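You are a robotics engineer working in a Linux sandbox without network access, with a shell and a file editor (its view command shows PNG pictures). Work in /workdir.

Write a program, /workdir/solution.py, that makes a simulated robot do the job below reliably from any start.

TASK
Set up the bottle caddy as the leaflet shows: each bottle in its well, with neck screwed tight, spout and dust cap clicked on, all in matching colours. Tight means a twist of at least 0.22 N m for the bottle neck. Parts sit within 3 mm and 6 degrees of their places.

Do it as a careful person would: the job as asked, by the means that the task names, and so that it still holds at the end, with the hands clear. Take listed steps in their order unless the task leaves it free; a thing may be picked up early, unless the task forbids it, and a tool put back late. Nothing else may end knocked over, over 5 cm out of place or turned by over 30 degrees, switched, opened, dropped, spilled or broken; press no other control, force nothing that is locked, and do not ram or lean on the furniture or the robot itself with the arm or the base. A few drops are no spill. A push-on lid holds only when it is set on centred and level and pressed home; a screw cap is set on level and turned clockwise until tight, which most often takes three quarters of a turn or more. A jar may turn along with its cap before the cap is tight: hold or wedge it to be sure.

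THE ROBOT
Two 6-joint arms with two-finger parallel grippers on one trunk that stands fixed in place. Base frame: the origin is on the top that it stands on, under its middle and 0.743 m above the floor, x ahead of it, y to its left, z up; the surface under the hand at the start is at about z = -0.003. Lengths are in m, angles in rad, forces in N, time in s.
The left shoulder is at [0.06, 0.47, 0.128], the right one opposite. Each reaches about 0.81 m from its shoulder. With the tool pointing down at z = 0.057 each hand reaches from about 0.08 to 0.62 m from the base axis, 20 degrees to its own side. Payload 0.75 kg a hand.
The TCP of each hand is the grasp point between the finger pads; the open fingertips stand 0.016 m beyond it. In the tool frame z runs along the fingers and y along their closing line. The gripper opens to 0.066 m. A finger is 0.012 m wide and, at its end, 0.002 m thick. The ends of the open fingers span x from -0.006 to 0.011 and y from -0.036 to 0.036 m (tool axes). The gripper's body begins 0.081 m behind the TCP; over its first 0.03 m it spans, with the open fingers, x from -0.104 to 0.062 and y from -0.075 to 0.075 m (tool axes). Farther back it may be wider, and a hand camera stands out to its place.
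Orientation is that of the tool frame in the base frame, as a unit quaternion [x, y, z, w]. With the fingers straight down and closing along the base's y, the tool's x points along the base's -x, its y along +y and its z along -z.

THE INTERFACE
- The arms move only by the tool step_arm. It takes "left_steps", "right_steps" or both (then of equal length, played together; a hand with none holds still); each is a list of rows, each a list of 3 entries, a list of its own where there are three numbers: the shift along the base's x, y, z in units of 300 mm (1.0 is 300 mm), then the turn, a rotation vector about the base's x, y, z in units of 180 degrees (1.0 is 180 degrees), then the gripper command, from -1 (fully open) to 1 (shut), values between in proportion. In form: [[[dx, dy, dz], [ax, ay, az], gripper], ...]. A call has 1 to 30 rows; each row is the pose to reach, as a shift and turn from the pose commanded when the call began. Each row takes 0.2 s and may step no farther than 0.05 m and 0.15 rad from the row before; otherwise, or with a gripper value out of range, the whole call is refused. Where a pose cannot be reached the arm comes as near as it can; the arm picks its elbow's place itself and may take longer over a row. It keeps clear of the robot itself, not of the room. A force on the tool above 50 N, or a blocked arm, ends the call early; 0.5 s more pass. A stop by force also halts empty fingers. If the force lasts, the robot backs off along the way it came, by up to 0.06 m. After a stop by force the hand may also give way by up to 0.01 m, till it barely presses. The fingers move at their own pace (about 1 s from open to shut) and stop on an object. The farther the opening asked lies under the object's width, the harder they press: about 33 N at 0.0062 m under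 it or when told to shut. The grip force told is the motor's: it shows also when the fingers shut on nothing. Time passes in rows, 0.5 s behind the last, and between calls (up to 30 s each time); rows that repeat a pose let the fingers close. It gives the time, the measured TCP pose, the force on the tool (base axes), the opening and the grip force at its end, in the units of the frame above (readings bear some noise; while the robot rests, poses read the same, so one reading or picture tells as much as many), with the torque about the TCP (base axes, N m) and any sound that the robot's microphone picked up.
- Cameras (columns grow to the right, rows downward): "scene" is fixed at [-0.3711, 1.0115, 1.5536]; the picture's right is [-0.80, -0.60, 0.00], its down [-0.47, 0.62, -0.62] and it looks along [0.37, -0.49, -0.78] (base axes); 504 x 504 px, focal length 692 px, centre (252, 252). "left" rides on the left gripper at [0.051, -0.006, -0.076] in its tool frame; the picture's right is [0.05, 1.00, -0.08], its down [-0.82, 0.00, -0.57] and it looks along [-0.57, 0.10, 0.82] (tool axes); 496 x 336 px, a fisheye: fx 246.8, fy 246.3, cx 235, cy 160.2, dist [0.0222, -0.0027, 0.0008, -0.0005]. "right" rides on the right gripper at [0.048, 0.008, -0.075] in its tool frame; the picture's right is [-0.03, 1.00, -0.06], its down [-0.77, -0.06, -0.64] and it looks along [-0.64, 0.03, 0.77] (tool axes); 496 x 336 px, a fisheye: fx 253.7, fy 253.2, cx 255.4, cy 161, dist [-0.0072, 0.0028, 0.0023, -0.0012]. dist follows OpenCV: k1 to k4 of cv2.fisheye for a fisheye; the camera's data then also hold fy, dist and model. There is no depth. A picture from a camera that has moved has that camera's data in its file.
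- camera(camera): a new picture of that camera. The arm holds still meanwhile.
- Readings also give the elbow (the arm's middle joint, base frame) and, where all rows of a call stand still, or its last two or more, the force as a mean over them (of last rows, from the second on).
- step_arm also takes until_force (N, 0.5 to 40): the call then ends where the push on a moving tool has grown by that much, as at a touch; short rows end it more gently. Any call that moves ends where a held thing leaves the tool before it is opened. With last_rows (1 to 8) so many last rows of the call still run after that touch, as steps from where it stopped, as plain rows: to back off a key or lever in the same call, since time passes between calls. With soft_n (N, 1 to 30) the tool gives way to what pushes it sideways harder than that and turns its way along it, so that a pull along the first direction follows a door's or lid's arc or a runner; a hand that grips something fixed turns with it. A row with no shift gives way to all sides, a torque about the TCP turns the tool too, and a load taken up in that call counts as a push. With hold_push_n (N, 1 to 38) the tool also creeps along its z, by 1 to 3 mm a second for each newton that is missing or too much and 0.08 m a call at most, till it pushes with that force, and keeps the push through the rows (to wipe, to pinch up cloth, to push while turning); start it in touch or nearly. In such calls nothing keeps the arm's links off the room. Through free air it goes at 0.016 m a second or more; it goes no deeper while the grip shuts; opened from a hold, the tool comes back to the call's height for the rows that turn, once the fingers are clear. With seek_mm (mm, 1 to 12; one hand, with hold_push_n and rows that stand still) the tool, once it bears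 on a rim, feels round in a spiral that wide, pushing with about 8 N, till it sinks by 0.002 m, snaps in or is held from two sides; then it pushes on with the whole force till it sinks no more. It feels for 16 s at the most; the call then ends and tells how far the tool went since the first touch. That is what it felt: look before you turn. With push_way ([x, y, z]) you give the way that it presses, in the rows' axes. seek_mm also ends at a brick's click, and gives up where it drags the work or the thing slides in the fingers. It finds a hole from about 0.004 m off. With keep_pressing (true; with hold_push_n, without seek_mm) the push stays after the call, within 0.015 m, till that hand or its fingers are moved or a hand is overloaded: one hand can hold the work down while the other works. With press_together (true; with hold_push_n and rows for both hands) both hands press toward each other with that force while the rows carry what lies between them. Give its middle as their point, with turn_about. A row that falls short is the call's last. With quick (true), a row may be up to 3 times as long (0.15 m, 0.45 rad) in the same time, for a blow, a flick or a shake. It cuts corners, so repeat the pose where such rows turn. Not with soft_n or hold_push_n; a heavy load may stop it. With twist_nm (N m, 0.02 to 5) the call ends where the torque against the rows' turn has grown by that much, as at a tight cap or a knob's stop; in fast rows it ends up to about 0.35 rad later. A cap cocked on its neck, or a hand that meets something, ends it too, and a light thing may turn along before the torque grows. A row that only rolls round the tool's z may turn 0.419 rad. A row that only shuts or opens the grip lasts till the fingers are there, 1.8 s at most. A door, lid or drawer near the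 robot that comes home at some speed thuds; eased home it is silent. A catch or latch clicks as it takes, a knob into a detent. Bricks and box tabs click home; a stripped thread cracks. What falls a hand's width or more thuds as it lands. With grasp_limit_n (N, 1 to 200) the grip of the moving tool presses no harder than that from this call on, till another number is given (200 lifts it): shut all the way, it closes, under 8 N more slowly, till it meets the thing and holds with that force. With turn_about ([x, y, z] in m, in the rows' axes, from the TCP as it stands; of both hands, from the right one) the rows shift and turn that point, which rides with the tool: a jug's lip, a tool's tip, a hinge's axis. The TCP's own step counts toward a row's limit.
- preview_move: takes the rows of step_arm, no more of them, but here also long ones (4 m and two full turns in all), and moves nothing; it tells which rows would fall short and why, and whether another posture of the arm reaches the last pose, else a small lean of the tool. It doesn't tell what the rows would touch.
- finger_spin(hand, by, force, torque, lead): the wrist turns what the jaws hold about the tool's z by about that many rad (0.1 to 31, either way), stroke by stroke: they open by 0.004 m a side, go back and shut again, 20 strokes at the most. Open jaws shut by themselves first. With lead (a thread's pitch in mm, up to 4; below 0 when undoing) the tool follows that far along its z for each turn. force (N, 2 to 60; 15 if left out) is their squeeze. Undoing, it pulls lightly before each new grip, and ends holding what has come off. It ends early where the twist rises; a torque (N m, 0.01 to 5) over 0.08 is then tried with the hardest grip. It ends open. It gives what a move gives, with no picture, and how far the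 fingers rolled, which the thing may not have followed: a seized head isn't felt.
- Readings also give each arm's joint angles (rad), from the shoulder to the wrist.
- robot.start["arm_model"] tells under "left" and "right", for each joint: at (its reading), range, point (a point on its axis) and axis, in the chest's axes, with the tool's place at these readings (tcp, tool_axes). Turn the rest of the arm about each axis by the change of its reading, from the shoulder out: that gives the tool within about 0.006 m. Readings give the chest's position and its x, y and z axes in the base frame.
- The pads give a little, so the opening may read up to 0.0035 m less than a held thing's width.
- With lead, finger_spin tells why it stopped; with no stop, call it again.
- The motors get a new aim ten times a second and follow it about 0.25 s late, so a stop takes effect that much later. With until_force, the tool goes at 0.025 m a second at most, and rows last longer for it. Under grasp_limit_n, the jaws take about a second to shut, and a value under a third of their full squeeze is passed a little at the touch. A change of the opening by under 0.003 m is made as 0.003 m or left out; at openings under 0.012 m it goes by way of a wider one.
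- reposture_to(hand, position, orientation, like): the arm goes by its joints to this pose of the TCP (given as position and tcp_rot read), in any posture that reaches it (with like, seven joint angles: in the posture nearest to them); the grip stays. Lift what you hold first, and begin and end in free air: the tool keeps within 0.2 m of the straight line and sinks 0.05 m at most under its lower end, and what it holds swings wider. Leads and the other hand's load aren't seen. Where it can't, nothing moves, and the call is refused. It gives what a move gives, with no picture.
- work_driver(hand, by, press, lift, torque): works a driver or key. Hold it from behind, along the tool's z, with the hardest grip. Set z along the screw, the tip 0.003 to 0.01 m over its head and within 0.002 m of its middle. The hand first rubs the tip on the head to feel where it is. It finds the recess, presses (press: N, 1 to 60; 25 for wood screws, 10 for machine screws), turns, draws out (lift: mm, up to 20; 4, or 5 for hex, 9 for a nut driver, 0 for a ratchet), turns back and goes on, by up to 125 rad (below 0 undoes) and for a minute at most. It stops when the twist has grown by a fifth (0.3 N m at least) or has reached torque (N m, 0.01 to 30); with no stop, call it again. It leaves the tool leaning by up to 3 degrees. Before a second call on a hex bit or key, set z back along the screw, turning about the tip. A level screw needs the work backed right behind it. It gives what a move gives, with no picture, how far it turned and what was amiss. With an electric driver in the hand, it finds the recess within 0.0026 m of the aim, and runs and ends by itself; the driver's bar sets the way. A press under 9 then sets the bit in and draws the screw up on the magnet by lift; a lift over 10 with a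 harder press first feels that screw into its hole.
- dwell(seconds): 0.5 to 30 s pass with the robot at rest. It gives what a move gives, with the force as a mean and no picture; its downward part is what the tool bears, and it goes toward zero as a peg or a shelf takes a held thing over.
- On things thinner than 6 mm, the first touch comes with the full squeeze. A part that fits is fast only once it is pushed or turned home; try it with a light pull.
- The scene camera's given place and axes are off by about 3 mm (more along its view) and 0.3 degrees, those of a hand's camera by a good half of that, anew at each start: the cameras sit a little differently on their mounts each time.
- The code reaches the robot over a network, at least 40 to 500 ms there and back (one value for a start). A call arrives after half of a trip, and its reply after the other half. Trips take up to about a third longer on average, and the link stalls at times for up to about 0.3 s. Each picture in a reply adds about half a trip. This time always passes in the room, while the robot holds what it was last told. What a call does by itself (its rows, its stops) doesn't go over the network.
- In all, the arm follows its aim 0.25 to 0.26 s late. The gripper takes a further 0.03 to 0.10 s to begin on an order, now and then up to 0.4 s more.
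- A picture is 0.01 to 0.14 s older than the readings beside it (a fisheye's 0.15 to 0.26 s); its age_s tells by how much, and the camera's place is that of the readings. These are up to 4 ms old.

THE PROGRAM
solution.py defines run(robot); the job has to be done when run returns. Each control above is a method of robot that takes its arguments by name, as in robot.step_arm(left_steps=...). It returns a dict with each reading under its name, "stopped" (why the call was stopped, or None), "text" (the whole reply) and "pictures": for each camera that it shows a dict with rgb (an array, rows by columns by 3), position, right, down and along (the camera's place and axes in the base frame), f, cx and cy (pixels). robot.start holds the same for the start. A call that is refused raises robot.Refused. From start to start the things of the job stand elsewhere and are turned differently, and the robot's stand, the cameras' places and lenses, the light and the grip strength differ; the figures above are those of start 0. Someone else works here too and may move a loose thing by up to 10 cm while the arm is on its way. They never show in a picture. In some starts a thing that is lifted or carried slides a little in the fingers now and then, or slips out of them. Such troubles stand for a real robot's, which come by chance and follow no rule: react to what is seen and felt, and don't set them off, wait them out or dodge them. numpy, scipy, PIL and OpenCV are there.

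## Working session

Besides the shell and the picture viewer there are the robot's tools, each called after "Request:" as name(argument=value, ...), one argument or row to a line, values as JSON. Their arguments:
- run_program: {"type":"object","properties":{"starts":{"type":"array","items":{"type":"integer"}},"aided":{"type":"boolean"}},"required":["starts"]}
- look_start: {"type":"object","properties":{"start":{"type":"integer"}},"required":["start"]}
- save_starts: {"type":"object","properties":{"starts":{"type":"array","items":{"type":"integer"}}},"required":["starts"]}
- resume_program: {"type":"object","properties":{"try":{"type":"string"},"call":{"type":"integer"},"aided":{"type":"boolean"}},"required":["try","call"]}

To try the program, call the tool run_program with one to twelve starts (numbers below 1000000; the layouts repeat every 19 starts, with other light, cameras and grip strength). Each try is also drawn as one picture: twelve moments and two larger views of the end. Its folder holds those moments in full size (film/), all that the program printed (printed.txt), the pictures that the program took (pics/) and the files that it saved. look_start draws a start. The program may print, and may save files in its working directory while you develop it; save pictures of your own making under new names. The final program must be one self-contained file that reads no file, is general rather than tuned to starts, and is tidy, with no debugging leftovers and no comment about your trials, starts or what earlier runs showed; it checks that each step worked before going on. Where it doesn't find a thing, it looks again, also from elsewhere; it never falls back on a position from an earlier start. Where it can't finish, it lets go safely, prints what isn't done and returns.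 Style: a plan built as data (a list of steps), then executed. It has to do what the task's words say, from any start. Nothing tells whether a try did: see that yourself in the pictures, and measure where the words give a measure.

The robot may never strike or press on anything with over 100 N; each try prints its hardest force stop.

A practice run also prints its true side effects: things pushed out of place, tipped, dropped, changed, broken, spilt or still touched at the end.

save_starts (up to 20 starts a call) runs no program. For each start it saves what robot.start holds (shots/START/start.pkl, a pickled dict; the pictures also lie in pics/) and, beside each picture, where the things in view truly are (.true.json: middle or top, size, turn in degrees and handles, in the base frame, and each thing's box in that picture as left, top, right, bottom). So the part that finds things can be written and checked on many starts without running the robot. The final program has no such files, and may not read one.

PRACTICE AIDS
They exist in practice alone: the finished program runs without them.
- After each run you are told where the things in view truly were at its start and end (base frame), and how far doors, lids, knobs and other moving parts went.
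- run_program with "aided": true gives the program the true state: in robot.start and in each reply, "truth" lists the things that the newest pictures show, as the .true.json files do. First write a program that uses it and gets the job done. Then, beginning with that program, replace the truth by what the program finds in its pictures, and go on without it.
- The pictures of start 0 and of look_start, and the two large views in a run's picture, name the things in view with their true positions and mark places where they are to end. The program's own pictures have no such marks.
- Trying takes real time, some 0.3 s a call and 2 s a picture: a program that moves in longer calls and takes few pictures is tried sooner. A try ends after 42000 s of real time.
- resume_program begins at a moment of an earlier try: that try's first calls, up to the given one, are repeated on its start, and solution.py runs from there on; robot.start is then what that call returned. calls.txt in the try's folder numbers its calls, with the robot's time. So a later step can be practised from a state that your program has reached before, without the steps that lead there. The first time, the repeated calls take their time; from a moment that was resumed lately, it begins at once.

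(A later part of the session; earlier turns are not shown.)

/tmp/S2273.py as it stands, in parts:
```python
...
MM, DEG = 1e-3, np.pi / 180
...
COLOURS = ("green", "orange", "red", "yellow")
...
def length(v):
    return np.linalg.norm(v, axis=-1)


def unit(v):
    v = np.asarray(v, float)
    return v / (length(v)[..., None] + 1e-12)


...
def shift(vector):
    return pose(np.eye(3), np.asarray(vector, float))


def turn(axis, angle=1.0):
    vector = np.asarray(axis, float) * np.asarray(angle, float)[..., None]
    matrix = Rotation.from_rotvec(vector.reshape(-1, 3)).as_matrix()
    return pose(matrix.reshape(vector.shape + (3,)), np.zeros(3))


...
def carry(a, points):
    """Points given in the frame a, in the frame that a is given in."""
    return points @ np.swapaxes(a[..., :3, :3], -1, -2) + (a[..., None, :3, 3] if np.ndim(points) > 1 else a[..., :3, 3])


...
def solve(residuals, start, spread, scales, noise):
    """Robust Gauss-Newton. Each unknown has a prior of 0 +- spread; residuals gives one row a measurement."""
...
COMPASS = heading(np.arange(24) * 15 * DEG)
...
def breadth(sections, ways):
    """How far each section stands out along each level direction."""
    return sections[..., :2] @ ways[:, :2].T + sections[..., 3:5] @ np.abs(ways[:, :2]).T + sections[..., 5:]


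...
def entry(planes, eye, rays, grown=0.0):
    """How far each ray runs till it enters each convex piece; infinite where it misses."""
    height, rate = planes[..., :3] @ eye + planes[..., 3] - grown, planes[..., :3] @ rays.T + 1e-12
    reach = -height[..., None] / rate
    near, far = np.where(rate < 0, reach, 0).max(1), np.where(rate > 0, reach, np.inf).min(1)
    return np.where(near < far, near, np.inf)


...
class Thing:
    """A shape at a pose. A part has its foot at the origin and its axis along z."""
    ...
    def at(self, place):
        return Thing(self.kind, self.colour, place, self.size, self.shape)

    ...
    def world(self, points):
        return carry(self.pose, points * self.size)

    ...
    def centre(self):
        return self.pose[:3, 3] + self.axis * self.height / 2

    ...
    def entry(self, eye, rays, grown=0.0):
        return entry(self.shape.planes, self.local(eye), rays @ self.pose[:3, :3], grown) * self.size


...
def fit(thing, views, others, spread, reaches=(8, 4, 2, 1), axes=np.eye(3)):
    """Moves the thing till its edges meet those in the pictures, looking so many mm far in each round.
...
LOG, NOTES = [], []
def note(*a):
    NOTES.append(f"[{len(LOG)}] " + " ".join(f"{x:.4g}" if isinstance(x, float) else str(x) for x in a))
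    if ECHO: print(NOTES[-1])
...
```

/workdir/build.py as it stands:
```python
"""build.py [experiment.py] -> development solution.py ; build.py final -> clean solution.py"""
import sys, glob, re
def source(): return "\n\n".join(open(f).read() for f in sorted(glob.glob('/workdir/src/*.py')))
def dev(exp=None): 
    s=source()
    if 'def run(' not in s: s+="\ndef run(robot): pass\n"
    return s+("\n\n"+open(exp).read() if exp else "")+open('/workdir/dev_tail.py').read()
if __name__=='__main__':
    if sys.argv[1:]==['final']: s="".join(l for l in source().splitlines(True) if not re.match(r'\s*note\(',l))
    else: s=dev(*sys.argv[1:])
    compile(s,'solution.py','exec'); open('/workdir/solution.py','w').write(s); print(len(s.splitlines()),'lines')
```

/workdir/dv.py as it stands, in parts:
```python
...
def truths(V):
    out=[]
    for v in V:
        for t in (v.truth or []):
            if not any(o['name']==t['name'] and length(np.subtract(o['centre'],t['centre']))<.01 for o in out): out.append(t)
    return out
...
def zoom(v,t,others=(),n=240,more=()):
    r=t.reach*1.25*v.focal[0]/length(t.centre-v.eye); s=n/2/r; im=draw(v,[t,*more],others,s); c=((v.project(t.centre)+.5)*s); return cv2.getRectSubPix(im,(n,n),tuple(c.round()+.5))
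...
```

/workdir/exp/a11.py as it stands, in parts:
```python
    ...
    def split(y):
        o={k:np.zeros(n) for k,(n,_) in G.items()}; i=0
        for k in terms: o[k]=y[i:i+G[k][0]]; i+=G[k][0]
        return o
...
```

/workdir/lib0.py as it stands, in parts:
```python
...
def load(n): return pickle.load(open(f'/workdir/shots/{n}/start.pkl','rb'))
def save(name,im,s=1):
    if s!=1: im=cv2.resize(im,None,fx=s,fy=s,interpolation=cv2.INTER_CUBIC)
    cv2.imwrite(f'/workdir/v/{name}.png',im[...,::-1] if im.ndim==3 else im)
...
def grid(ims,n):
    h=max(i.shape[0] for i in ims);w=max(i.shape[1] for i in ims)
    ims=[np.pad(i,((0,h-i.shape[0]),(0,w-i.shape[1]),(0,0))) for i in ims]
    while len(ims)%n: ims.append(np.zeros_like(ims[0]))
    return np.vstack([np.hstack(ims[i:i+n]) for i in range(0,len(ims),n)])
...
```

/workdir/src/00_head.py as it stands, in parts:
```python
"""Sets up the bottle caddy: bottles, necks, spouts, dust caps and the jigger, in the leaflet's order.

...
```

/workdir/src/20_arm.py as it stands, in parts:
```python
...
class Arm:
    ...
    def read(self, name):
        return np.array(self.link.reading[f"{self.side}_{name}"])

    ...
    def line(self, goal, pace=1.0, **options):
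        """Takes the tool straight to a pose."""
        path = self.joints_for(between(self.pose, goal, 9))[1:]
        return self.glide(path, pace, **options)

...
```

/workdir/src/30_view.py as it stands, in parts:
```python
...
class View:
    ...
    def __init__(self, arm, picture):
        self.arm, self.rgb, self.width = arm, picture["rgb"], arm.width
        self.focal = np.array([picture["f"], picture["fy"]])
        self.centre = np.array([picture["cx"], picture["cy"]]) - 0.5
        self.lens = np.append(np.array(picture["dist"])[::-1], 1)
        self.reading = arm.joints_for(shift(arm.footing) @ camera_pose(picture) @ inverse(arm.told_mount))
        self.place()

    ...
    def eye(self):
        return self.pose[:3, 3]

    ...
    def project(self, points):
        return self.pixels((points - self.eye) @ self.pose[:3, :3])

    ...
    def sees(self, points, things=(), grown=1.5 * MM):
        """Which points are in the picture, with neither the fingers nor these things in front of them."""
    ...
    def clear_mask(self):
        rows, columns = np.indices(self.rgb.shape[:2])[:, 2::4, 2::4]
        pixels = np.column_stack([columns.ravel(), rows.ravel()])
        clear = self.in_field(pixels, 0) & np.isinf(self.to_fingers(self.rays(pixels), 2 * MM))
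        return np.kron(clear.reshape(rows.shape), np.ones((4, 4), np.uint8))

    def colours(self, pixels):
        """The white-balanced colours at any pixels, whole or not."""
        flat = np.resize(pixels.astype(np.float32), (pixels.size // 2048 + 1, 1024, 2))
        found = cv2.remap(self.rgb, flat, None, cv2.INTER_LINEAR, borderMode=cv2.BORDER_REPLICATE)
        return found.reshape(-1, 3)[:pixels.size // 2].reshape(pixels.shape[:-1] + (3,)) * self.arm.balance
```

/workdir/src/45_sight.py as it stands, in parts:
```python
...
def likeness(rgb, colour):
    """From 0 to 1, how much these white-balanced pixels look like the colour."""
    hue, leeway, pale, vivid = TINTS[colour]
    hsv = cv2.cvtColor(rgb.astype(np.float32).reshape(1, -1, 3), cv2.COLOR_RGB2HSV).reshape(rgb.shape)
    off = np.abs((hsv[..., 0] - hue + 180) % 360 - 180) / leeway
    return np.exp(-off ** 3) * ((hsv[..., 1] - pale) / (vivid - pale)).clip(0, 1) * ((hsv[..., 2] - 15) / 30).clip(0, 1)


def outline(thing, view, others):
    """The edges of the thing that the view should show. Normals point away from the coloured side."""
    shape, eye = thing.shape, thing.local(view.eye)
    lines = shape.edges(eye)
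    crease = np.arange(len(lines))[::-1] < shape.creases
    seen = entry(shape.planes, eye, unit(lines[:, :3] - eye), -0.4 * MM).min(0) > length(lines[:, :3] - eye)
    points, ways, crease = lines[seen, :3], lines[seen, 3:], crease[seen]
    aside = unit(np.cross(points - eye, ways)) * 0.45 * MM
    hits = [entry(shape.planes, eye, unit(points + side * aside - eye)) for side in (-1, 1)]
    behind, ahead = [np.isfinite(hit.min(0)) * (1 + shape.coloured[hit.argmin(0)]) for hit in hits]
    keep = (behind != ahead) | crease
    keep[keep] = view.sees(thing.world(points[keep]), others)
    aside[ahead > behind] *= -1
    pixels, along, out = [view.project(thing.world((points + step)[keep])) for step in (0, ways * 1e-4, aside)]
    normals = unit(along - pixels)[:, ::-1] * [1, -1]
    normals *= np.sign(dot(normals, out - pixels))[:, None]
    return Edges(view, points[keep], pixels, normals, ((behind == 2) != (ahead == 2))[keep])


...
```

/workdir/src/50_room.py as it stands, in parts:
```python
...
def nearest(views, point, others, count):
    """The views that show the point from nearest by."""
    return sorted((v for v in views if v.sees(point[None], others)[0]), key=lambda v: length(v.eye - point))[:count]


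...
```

View /workdir/v/g.png

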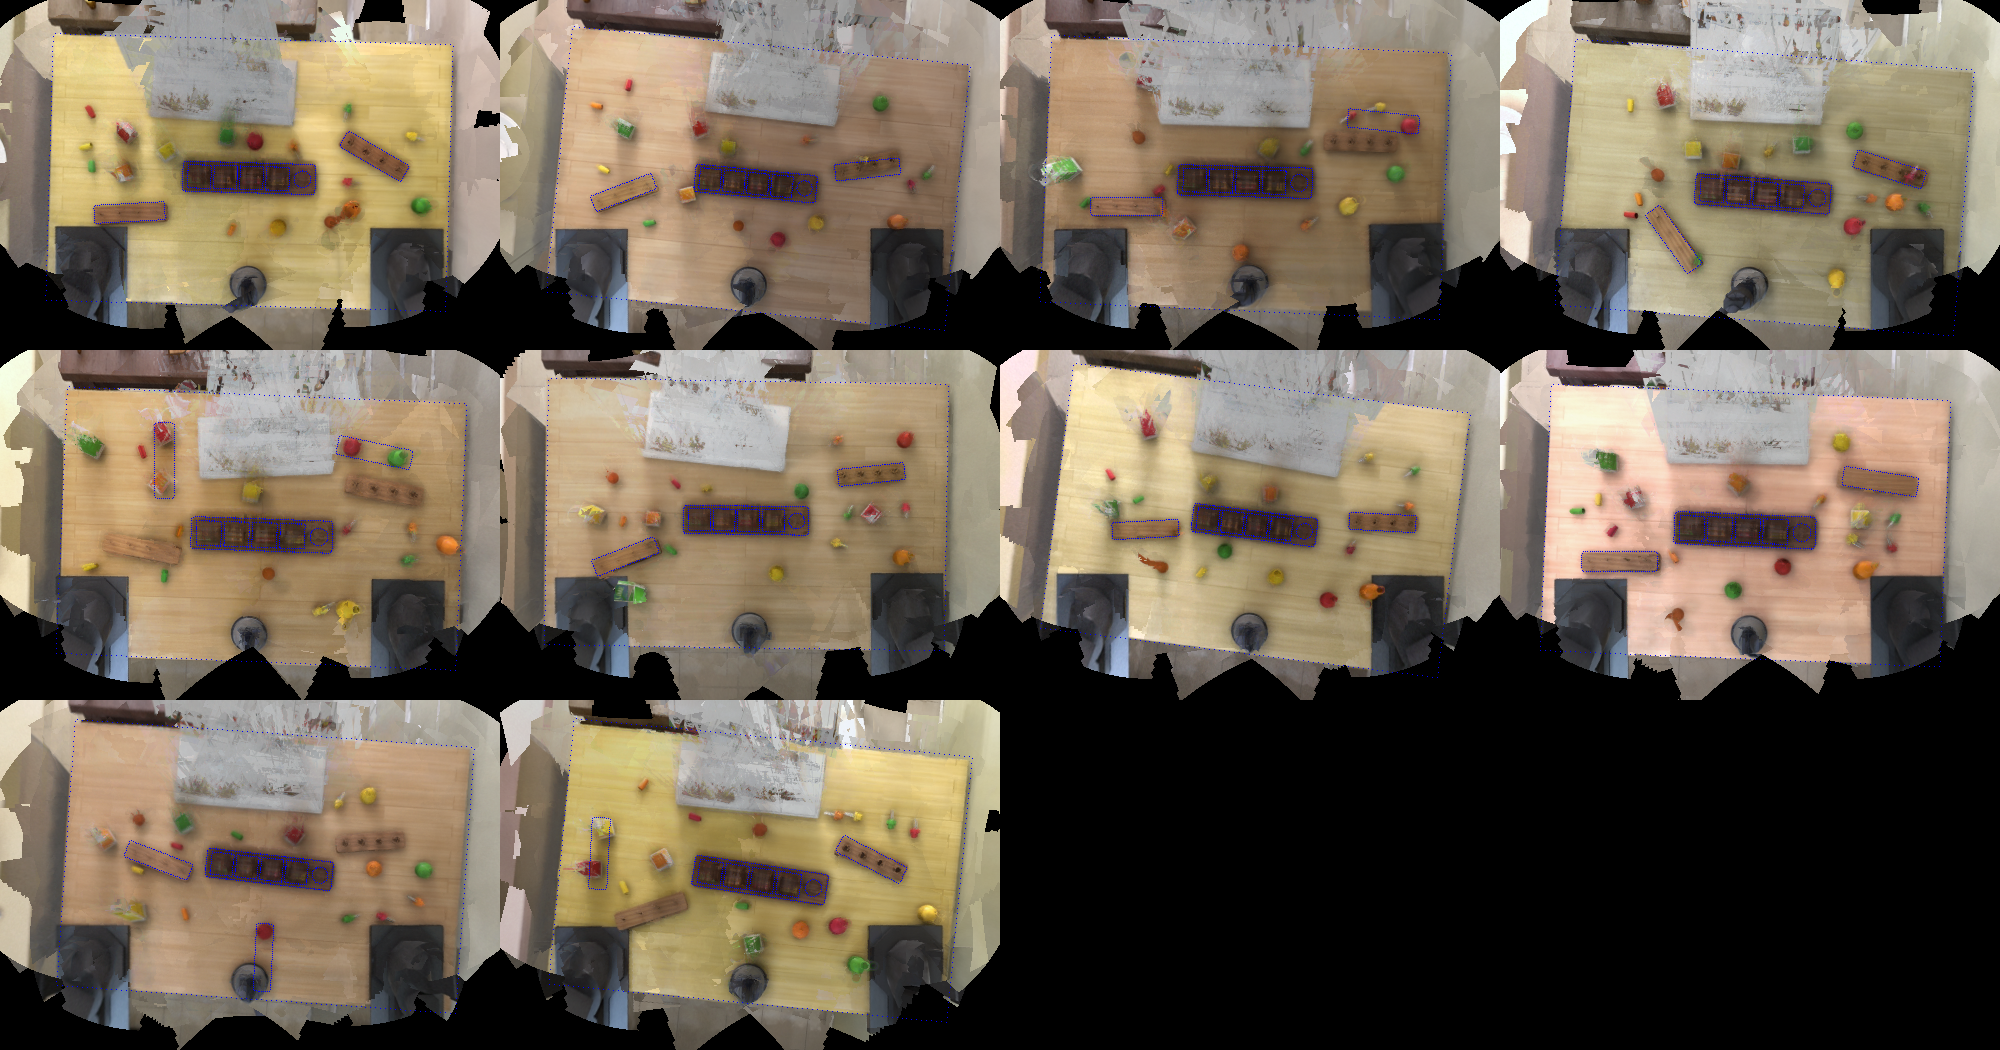

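View /workdir/v/g2.png

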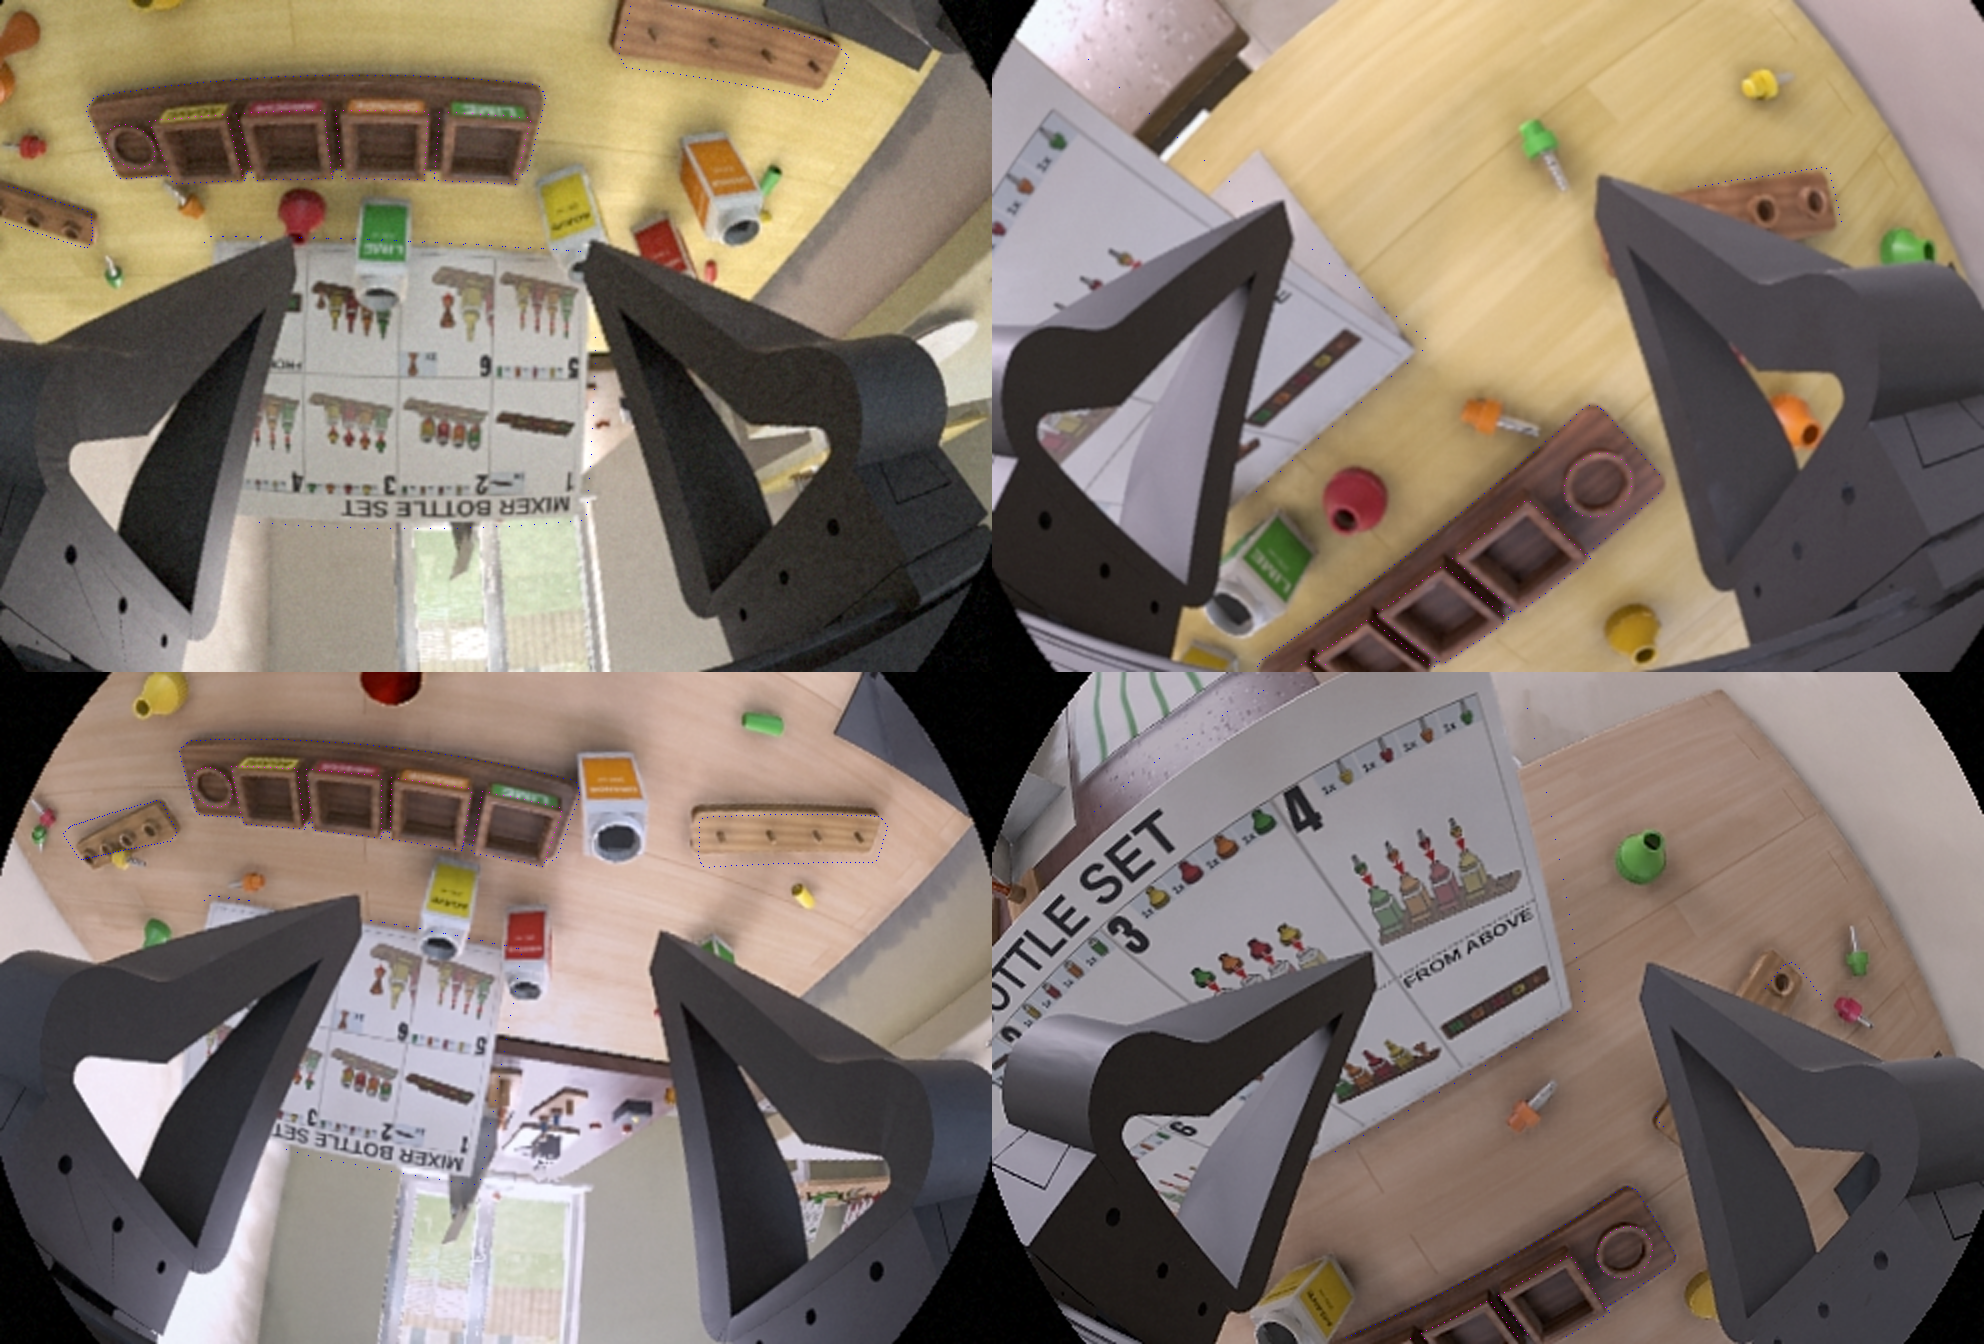

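```bash
cd /workdir && cat > src/55_parts.py <<'E'
# ---------------------------------------------------------------- finding the parts

# How each kind of part can rest on a top: the angle of its axis from the vertical. The first is the usual one.
RESTS = {"bottle": (0, 90), "jigger": (0, 88, 180), "neck": (0, 112, 90, 180), "spout": (90, 107, 71, 0), "cap": (91.5, 0, 180)}
FLAT = [10, 10, 2, 0.5, 0.5, 30, 0]  # how sure the pose of a part on the table is


def resting(part, tilt, yaw, spot):
    """The part as it rests on a top, with its middle above the spot."""
    part = part.at(turn(Z, yaw) @ turn(Y, tilt * DEG))
    low = np.append(part.centre[:2], part.world(part.shape.rings[:, :3])[:, 2].min())
    return part.at(shift(spot - low) @ part.pose)


def patches(view, colour):
    """The ray to the middle and the solid angle of each patch of a colour in the picture."""
    if colour not in view.patches:
        like = likeness(cv2.GaussianBlur(view.rgb, (0, 0), 0.8) * view.arm.balance, colour) * view.clear_mask()
        found = []
        for level in (0.42, 0.56, 0.7):
            mask = cv2.morphologyEx((like > level).astype(np.uint8), cv2.MORPH_OPEN, np.ones((3, 3)))
            _, _, stats, middles = cv2.connectedComponentsWithStats(cv2.morphologyEx(mask, cv2.MORPH_CLOSE, np.ones((7, 7))))
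            found.append(np.column_stack([middles, stats[:, 4] / view.focal.prod()])[1:])
        view.patches[colour] = np.vstack(found)
    return view.rays(view.patches[colour][:, :2]), view.patches[colour][:, 2]


def sightings(part, views, others, count):
    """Level shifts that take the resting part to where most pictures show a patch of its colour and size."""
    sections = part.shape.pieces[part.shape.coloured].reshape(-1, 6)
    radii, heights = breadth(sections, COMPASS[::6]).max(1) * part.size, sections[:, 2]
    middle, area = part.world(Z * np.average(heights, weights=radii)), 2 * radii.mean() * np.ptp(heights) * part.size
    spots, sources = [], []
    for k, view in enumerate(views):
        rays, angles = patches(view, part.colour)
        distance = (middle[2] - view.eye[2]) / rays[:, 2].clip(None, -0.01)
        points, share = view.eye + rays * distance[:, None], angles * distance ** 2 / area
        good = (distance < 0.6) & (share > 0.15) & (share < 2.6) & view.sees(points, others, 0)
        spots += list((points + unit(rays * [1, 1, 0]) * 0.02 * (part.kind == "bottle"))[good])
        sources += [k] * good.sum()
    spots, sources, found = np.reshape(spots, (-1, 3)), np.array(sources), []
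    while len(spots) and len(found) < count:
        near = np.exp(-(length(spots[:, None] - spots) / (0.4 * part.reach + 3 * MM)) ** 2)
        near = near[sum(near[sources == k].max(0) for k in set(sources)).argmax()]
        found.append(np.average(spots, 0, near) - middle)
        spots, sources = spots[near < 0.05], sources[near < 0.05]
    return found


def colour_share(part, views, others):
    """How much of the part's coloured surface shows its colour."""
    shares = [0.0]
    for edges in (outline(part, view, others) for view in views):
        inside = (edges.pixels - 3 * edges.normals)[edges.coloured]
        shares += list(likeness(edges.view.colours(inside), part.colour) > 0.25) if len(inside) else []
    return np.mean(shares)


def open_end(cap, views, others):
    """Above 0 where the pictures show the cap's dark hole at its foot, below 0 where they show it at its top."""
    ring, vote = COMPASS[::2], 0.0
    for view, (height, sign) in itertools.product(views, [(0, 1), (cap.shape.height, -1)]):
        end = cap.world(Z * height)
        facing = -sign * unit(view.eye - end) @ cap.axis
        pixels = facing * 0.01 * view.focal[0] / length(view.eye - end)
        if facing > 0.25 and view.sees(end[None], others)[0]:
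            middle, lip = [view.colours(view.project(cap.world(Z * height + ring * r * MM))).max(1) for r in (2, 6.6)]
            vote += sign * min(pixels, 10) * np.clip(0.8 - np.median(middle) / np.percentile(lip, 60), -0.2, 0.2)
    return vote


def find_part(part, views, others, level, tilts):
    """The best match for the part in the pictures, and its score. level(point) is the table's height."""
    best, reach = (0.0, None), part.reach / MM
    for tilt in tilts:
        base = resting(part, tilt, 0, Z * level(0.3 * X))
        lying = 0 < tilt < 180
        yaws = np.arange(0, 360, 60) if lying else [0, 30, 60] if part.kind == "bottle" else [0]
        for move in sightings(base, views, others, 3):
            middle = move + base.world(Z * part.shape.pieces[part.shape.coloured][..., 2].mean())
            close = nearest(views, middle, others, 7)
            place = shift(move + Z * (level(middle) - level(0.3 * X)) - middle) @ base.pose
            spread = [15, 15, 8 if lying else 2, 3, 3, 40, 0] if lying else FLAT
            tries = [fit(part.at(shift(middle) @ turn(Z, yaw * DEG) @ place), close[:4], others, spread, (3 + reach / 6, 5, 3)) for yaw in yaws]
            guess, score = fit(max(tries, key=lambda t: t[1])[0], close, others, spread, (5, 3, 1))
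            score *= colour_share(guess, close, others)
            note("      ", part, guess.centre, len(close), score)
            best = max(best, (score, guess), key=lambda b: b[0])
    return best[::-1]
E
sed -i 's/        self.place()$/        self.patches = {}\n        self.place()/' src/30_view.py
cat > exp/det.py <<'E'
from dv import *
S.ECHO=False
KN={'bottle':'bottle','jigger':'copper jigger','neck':'bottle neck','spout':'pour spout','cap':'dust cap'}
for n in map(int,sys.argv[1:]):
    arms,V,R=pickle.load(open(f'/tmp/r{n}.pkl','rb')); T=truths(V); t0=time.time(); found=[]; line=[]
    for v in V: v.patches={}
    for kind in KN:
        for c in (COLOURS if kind!='jigger' else ['copper']):
            S.NOTES.clear(); p,s=find_part(Thing(kind,c,np.eye(4),R.size),V,[R.leaflet,R.caddy]+found,lambda p:R.level,RESTS[kind][:1])
            sc=sorted([float(x.split()[-1]) for x in S.NOTES]+[0,0])
            if p is None: line.append(f'{c} {kind} NONE'); continue
            e=min((p.centre-t['centre'] for t in T if t['name'].endswith(KN[kind])),key=length)
            line.append(f"{kind[0]}{c[0]} {s:.2f}/{sc[-2]:.2f}"+(' !!%d'%(length(e)/MM) if length(e)>.016 else '')+(f' o{open_end(p,V,found):.1f}' if kind=='cap' else '')); found.append(p)
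    print(n,round(time.time()-t0),' '.join(line).replace('0.','.')); pickle.dump(found,open(f'/tmp/p{n}.pkl','wb'))
E
./py exp/det.py 0 1 2 3 4 > /tmp/o1 & ./py exp/det.py 5 6 7 8 9 >/tmp/o2; wait; cat /tmp/o1 /tmp/o2
```

```text
0 8 bg .40/.09 bo .61/.10 br .37/.05 by .55/.16 jc .83/.02 ng .84/.02 no .81/.05 nr .84/.04 ny .77/.13 sg .73/.30 so .81/.30 sr .67/.32 sy .66/.24 cg .82/.00 o-1.1 co .81/.27 o-.4 cr .76/.00 o.5 cy .60/.00 o-.4
1 8 bg .29/.09 bo .30/.13 br .54/.08 by .44/.11 jc .75/.00 ng .85/.04 no .78/.02 nr .93/.04 ny .86/.01 sg .82/.45 so .52/.40 sr .82/.44 sy .68/.29 cg .87/.00 o1.4 co .86/.37 o.3 cr .96/.00 o.2 cy .63/.00 o.0
2 8 bg .56/.07 bo .43/.14 br .56/.07 by .41/.13 jc .72/.14 ng .79/.03 no .66/.03 nr .61/.02 ny .75/.02 sg .68/.29 so .63/.46 sr .67/.28 sy .56/.31 cg .72/.00 o-2.0 co .87/.38 o-.7 cr .82/.00 o.6 cy .63/.00 o.5
3 8 bg .50/.10 bo .60/.13 br .52/.11 by .39/.13 jc .79/.02 ng .91/.02 no .85/.03 nr .85/.03 ny .80/.02 sg .86/.38 so .79/.34 sr .66/.37 sy .68/.32 cg .79/.00 o-1.3 co .88/.57 o.7 cr .95/.00 o2.1 cy .86/.52 !!276 o-.1
4 7 bg .55/.08 bo .42/.07 br .76/.07 by .52/.16 jc .67/.04 ng .86/.03 no .83/.05 nr .90/.01 ny .81/.02 sg .86/.32 so .74/.31 sr .77/.34 sy .67/.35 cg .83/.00 o-.5 co .82/.07 o-.4 cr .83/.00 o-.4 cy .79/.00 o-1.0
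5 9 bg .58/.09 bo .43/.13 br .56/.07 by .53/.08 jc .86/.05 ng .89/.04 no .84/.07 nr .66/.03 ny .87/.08 sg .80/.35 so .58/.36 sr .72/.33 sy .76/.36 cg .88/.00 o1.0 co .88/.41 o.2 cr .81/.00 o-2.1 cy .78/.65 !!89 o-3.3
6 8 bg .50/.10 bo .47/.08 br .57/.10 by .43/.10 jc .79/.14 ng .80/.04 no .84/.17 nr .85/.02 ny .82/.03 sg .64/.29 so .76/.37 sr .78/.31 sy .43/.35 cg .85/.51 o-.0 co .72/.42 o-.8 cr .40/.00 o.5 cy .78/.00 o-1.0
7 8 bg .26/.07 bo .59/.12 br .37/.08 by .35/.08 jc .83/.09 ng .93/.02 no .83/.05 nr .89/.04 ny .82/.04 sg .67/.27 so .75/.44 sr .77/.35 sy .70/.26 cg .89/.00 o-5.6 co .80/.02 o-3.4 cr .92/.00 o-.4 cy .69/.41 !!63 o-.5
8 8 bg .33/.10 bo .27/.09 br .39/.14 by .39/.11 jc .51/.10 ng .86/.07 no .86/.04 nr .94/.05 ny .84/.04 sg .81/.31 so .76/.33 sr .81/.30 sy .67/.35 cg .84/.00 o-4.3 co .89/.38 o1.2 cr .82/.00 o-1.9 cy .78/.03 !!132 o-2.0
9 8 bg .44/.18 bo .19/.10 br .48/.10 by .45/.13 jc .67/.11 ng .68/.03 no .83/.02 nr .77/.06 ny .56/.08 sg .79/.25 so .51/.18 sr .74/.25 sy .41/.35 cg .76/.00 o-.8 co .42/.24 o-.4 cr .83/.00 o-3.9 cy .59/.26 !!301 o-.9
```

```bash
cd /workdir && cat > /tmp/t.py <<'E'
from dv import *
out=[]
for n,i in ((1,0),(9,1),(8,1),(3,3),(9,12),(6,12),(5,16)):
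    arms,V,R=pickle.load(open(f'/tmp/r{n}.pkl','rb')); F=pickle.load(open(f'/tmp/p{n}.pkl','rb')); O=F+[R.caddy,R.leaflet]; p=F[i]
    W=nearest(V,p.centre,[o for o in O if o is not p],7); out+=[zoom(v,p,O) for v in (W*3)[:7]]
save('g',grid(out,7))
E
./py /tmp/t.py
```

```text
(no output)
```

View /workdir/v/g.png

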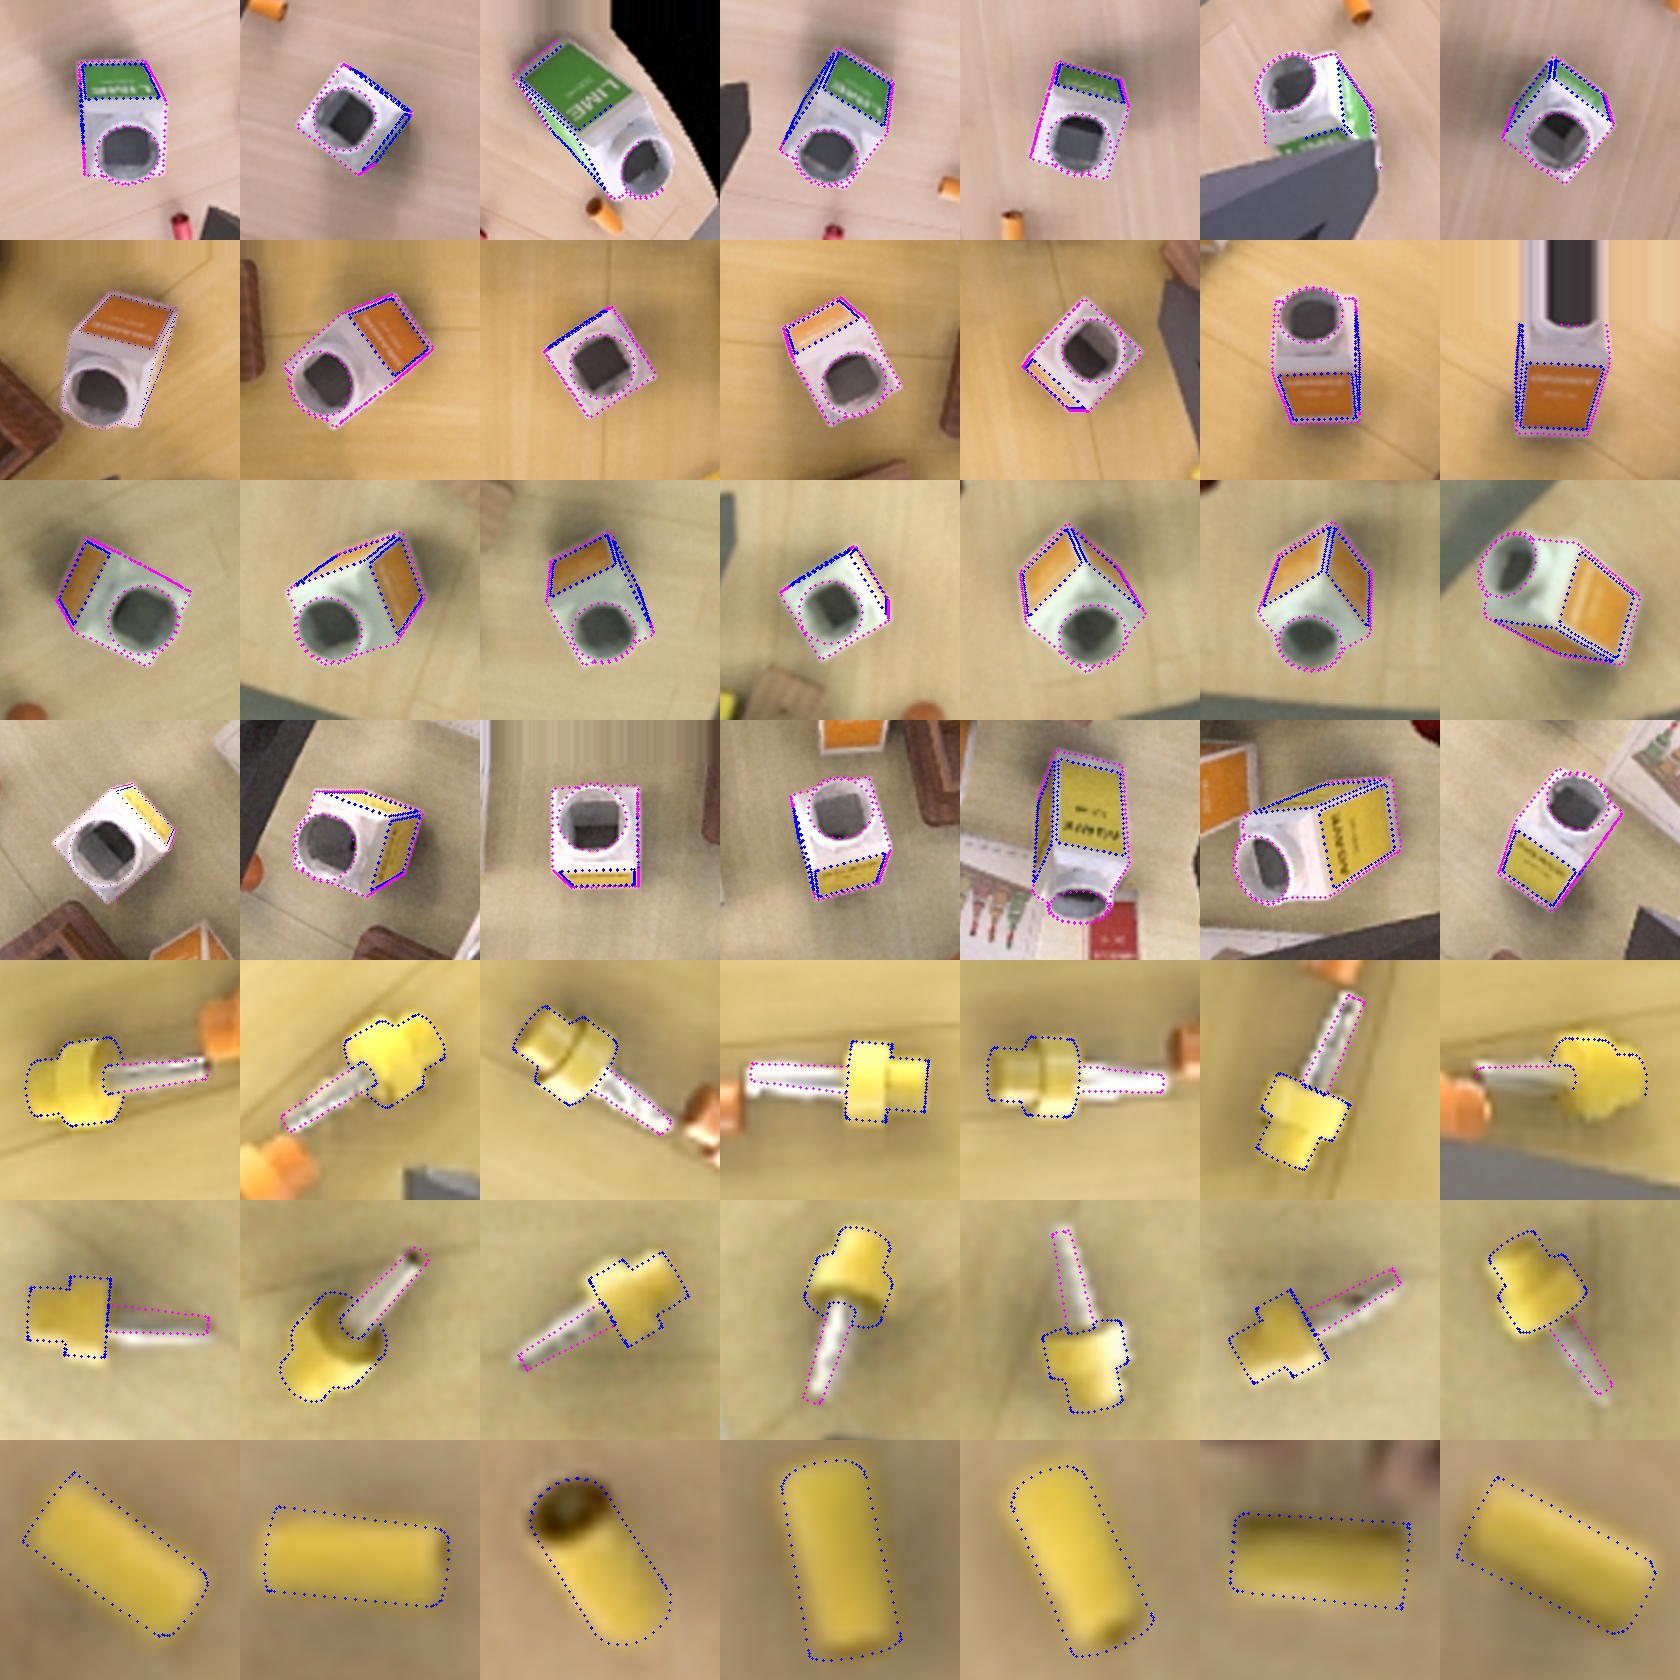

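```bash
cd /workdir && python3 - <<'E'
s=open('src/45_sight.py').read()
a=s.index("    aside = unit(np.cross"); b=s.index("    pixels, along, out")
s=s[:a]+'''    aside = unit(np.cross(points - eye, ways)) * MM

    def beside(offset):
        """0 for nothing, 1 for a plain and 2 for a coloured piece, so many mm to the side of each point."""
        hit = entry(shape.planes, eye, unit(points + offset * aside - eye))
        return np.isfinite(hit.min(0)) * (1 + shape.coloured[hit.argmin(0)])

    behind, ahead = beside(-0.45), beside(0.45)
    aside[ahead > behind] *= -1
    coloured = (behind == 2) != (ahead == 2)
    keep = np.where(coloured, beside(-2.5 * length(eye) / view.focal[0] / MM) == 2, (behind != ahead) | crease)
    keep[keep] = view.sees(thing.world(points[keep]), others)
'''+s[b:].replace("((behind == 2) != (ahead == 2))[keep]","coloured[keep]")
open('src/45_sight.py','w').write(s)
E
cat > exp/a12.py <<'E'
from dv import *
S.ECHO=False
KN={'bottle':'bottle','jigger':'copper jigger','neck':'bottle neck','spout':'pour spout','cap':'dust cap'}
K={k:[] for k in KN}
for n in range(10):
    arms,V,R=pickle.load(open(f'/tmp/r{n}.pkl','rb')); F=pickle.load(open(f'/tmp/p{n}.pkl','rb')); T=truths(V)
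    for a in arms:
        A=[];B=[];ks=[]
        for p in F:
            O=[o for o in F if o is not p]+[R.caddy,R.leaflet]; W=[v for v in nearest([v for v in V if v.arm is a],p.centre,O,8) if length(v.eye-p.centre)<.48]
            if len(W)<3: continue
            q,s=fit(p,W,O,[9,9,9,2,2,9,5],(5,3,1,1)); t=min((t for t in T if t['name'].endswith(KN[p.kind])),key=lambda t:length(q.centre-t['centre']))
            if length(q.centre-t['centre'])<.016: A.append(q.centre); B.append(t['centre']); ks.append((p.kind,q.size/R.size))
        A=np.array(A);B=np.array(B); c=np.array([.3,0,0]); f=lambda x:A-c-carry(shift(x[:3])@turn(x[3:6]),B-c)*(1+x[6]); x=solve(f,np.zeros(7),np.ones(7),[1,.003,.003],.001)
        print(n,a.side[0],len(A),(x[:3]/MM).round(1),(x[3:6]/DEG).round(2),round(x[6]*100,2),(np.median(abs(f(x)),0)/MM).round(1),(a.footing/MM).round(1))
        for (k,s),r in zip(ks,f(x)): K[k].append((s,r[2]/MM))
print({k:(np.median(v,0).round(3),np.std(v,0).round(3)) for k,v in K.items()})
E
./py exp/a12.py
```

```text
0 l 9 [-0.9  1.9 -1.2] [-0.2  -0.46 -0.33] 0.08 [0.6 0.4 1.1] [-1.4  1.6 -3.1]
0 r 9 [-2.4  2.1 -1.3] [-0.08  0.04 -0.19] 0.41 [0.4 0.2 0.8] [ 1.4 -1.6  3.1]
1 l 9 [-5.6  1.6  1.1] [-0.44 -0.02  0.04] 0.12 [0.3 0.4 0.5] [-0.8 -0.6 -2. ]
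1 r 11 [-5.4  2.1  0.5] [ 0.05  0.   -0.04] 0.05 [0.4 0.4 0.7] [0.8 0.6 2. ]
2 l 9 [0.3 3.8 2.1] [0.16 0.36 0.7 ] 0.47 [0.6 0.3 2.2] [ 0.9 -0.4  2.8]
2 r 9 [2.2 4.  1. ] [ 0.71 -0.55  0.9 ] 0.22 [0.5 0.3 1. ] [-0.9  0.4 -2.8]
3 l 8 [-7.1 -0.2  2.9] [-0.63  0.08 -0.18] 0.38 [0.3 0.2 0.7] [-0.4 -0.1 -1.1]
3 r 8 [-6.  -0.2  2.4] [ 0.4   0.04 -0.02] 0.17 [0.2 0.2 0.3] [0.4 0.1 1.1]
4 l 8 [-1.2 -2.  -0.1] [ 0.12 -1.01 -0.39] -0.11 [0.2 0.2 0.8] [-0.2  0.1 -2.5]
4 r 8 [-3.9 -1.8  2.6] [ 0.29  0.24 -0.45] 0.38 [0.3 0.4 1. ] [ 0.2 -0.1  2.5]
5 l 7 [ 7.1  3.8 -0.6] [0.32 0.25 0.63] -0.01 [0.2 0.5 0.5] [ 1.1  2.1 -0.2]
5 r 9 [ 8.3  3.6 -2. ] [-0.23 -0.33  0.54] 0.45 [0.4 0.3 1. ] [-1.1 -2.1  0.2]
6 l 10 [ 7.5 -1.5 -0. ] [-0.44 -0.54 -0.33] 0.05 [0.4 0.3 0.8] [ 0.1  0.7 -1.4]
6 r 9 [ 6.7 -2.1  1.4] [ 0.49  0.14 -0.19] 0.18 [0.4 0.5 0.6] [-0.1 -0.7  1.4]
7 l 9 [-0.9  3.4  0.9] [-0.24  0.1   0.45] 0.16 [0.3 0.5 0.6] [-0.1 -1.1  0.1]
7 r 10 [-0.1  3.1 -0.9] [ 0.17 -0.09  0.47] 0.23 [0.3 0.3 0.4] [ 0.1  1.1 -0.1]
8 l 8 [ 4.8 -1.1 -2.1] [ 0.24  0.33 -0.17] 0.07 [0.3 0.2 0.7] [0.  0.4 0.8]
8 r 10 [ 5.5 -0.7 -3.1] [-0.09  0.08 -0.13] 0.18 [0.5 0.7 0.8] [-0.  -0.4 -0.8]
9 l 7 [ 2.9  3.2 -2.6] [0.15 0.72 0.31] 0.32 [0.3 0.4 1. ] [-0.9  3.2  1.8]
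9 r 10 [ 4.6  3.3 -7.4] [-0.55 -0.3   0.04] 0.27 [0.3 0.4 0.5] [ 0.9 -3.2 -1.8]
{'bottle': (array([0.984, 1.023]), array([0.015, 1.313])), 'jigger': (array([ 1.001, -0.273]), array([0.006, 1.359])), 'neck': (array([ 0.989, -0.618]), array([0.009, 1.028])), 'spout': (array([0.968, 0.061]), array([0.015, 1.406])), 'cap': (array([ 0.983, -0.551]), array([0.013, 0.978]))}
```

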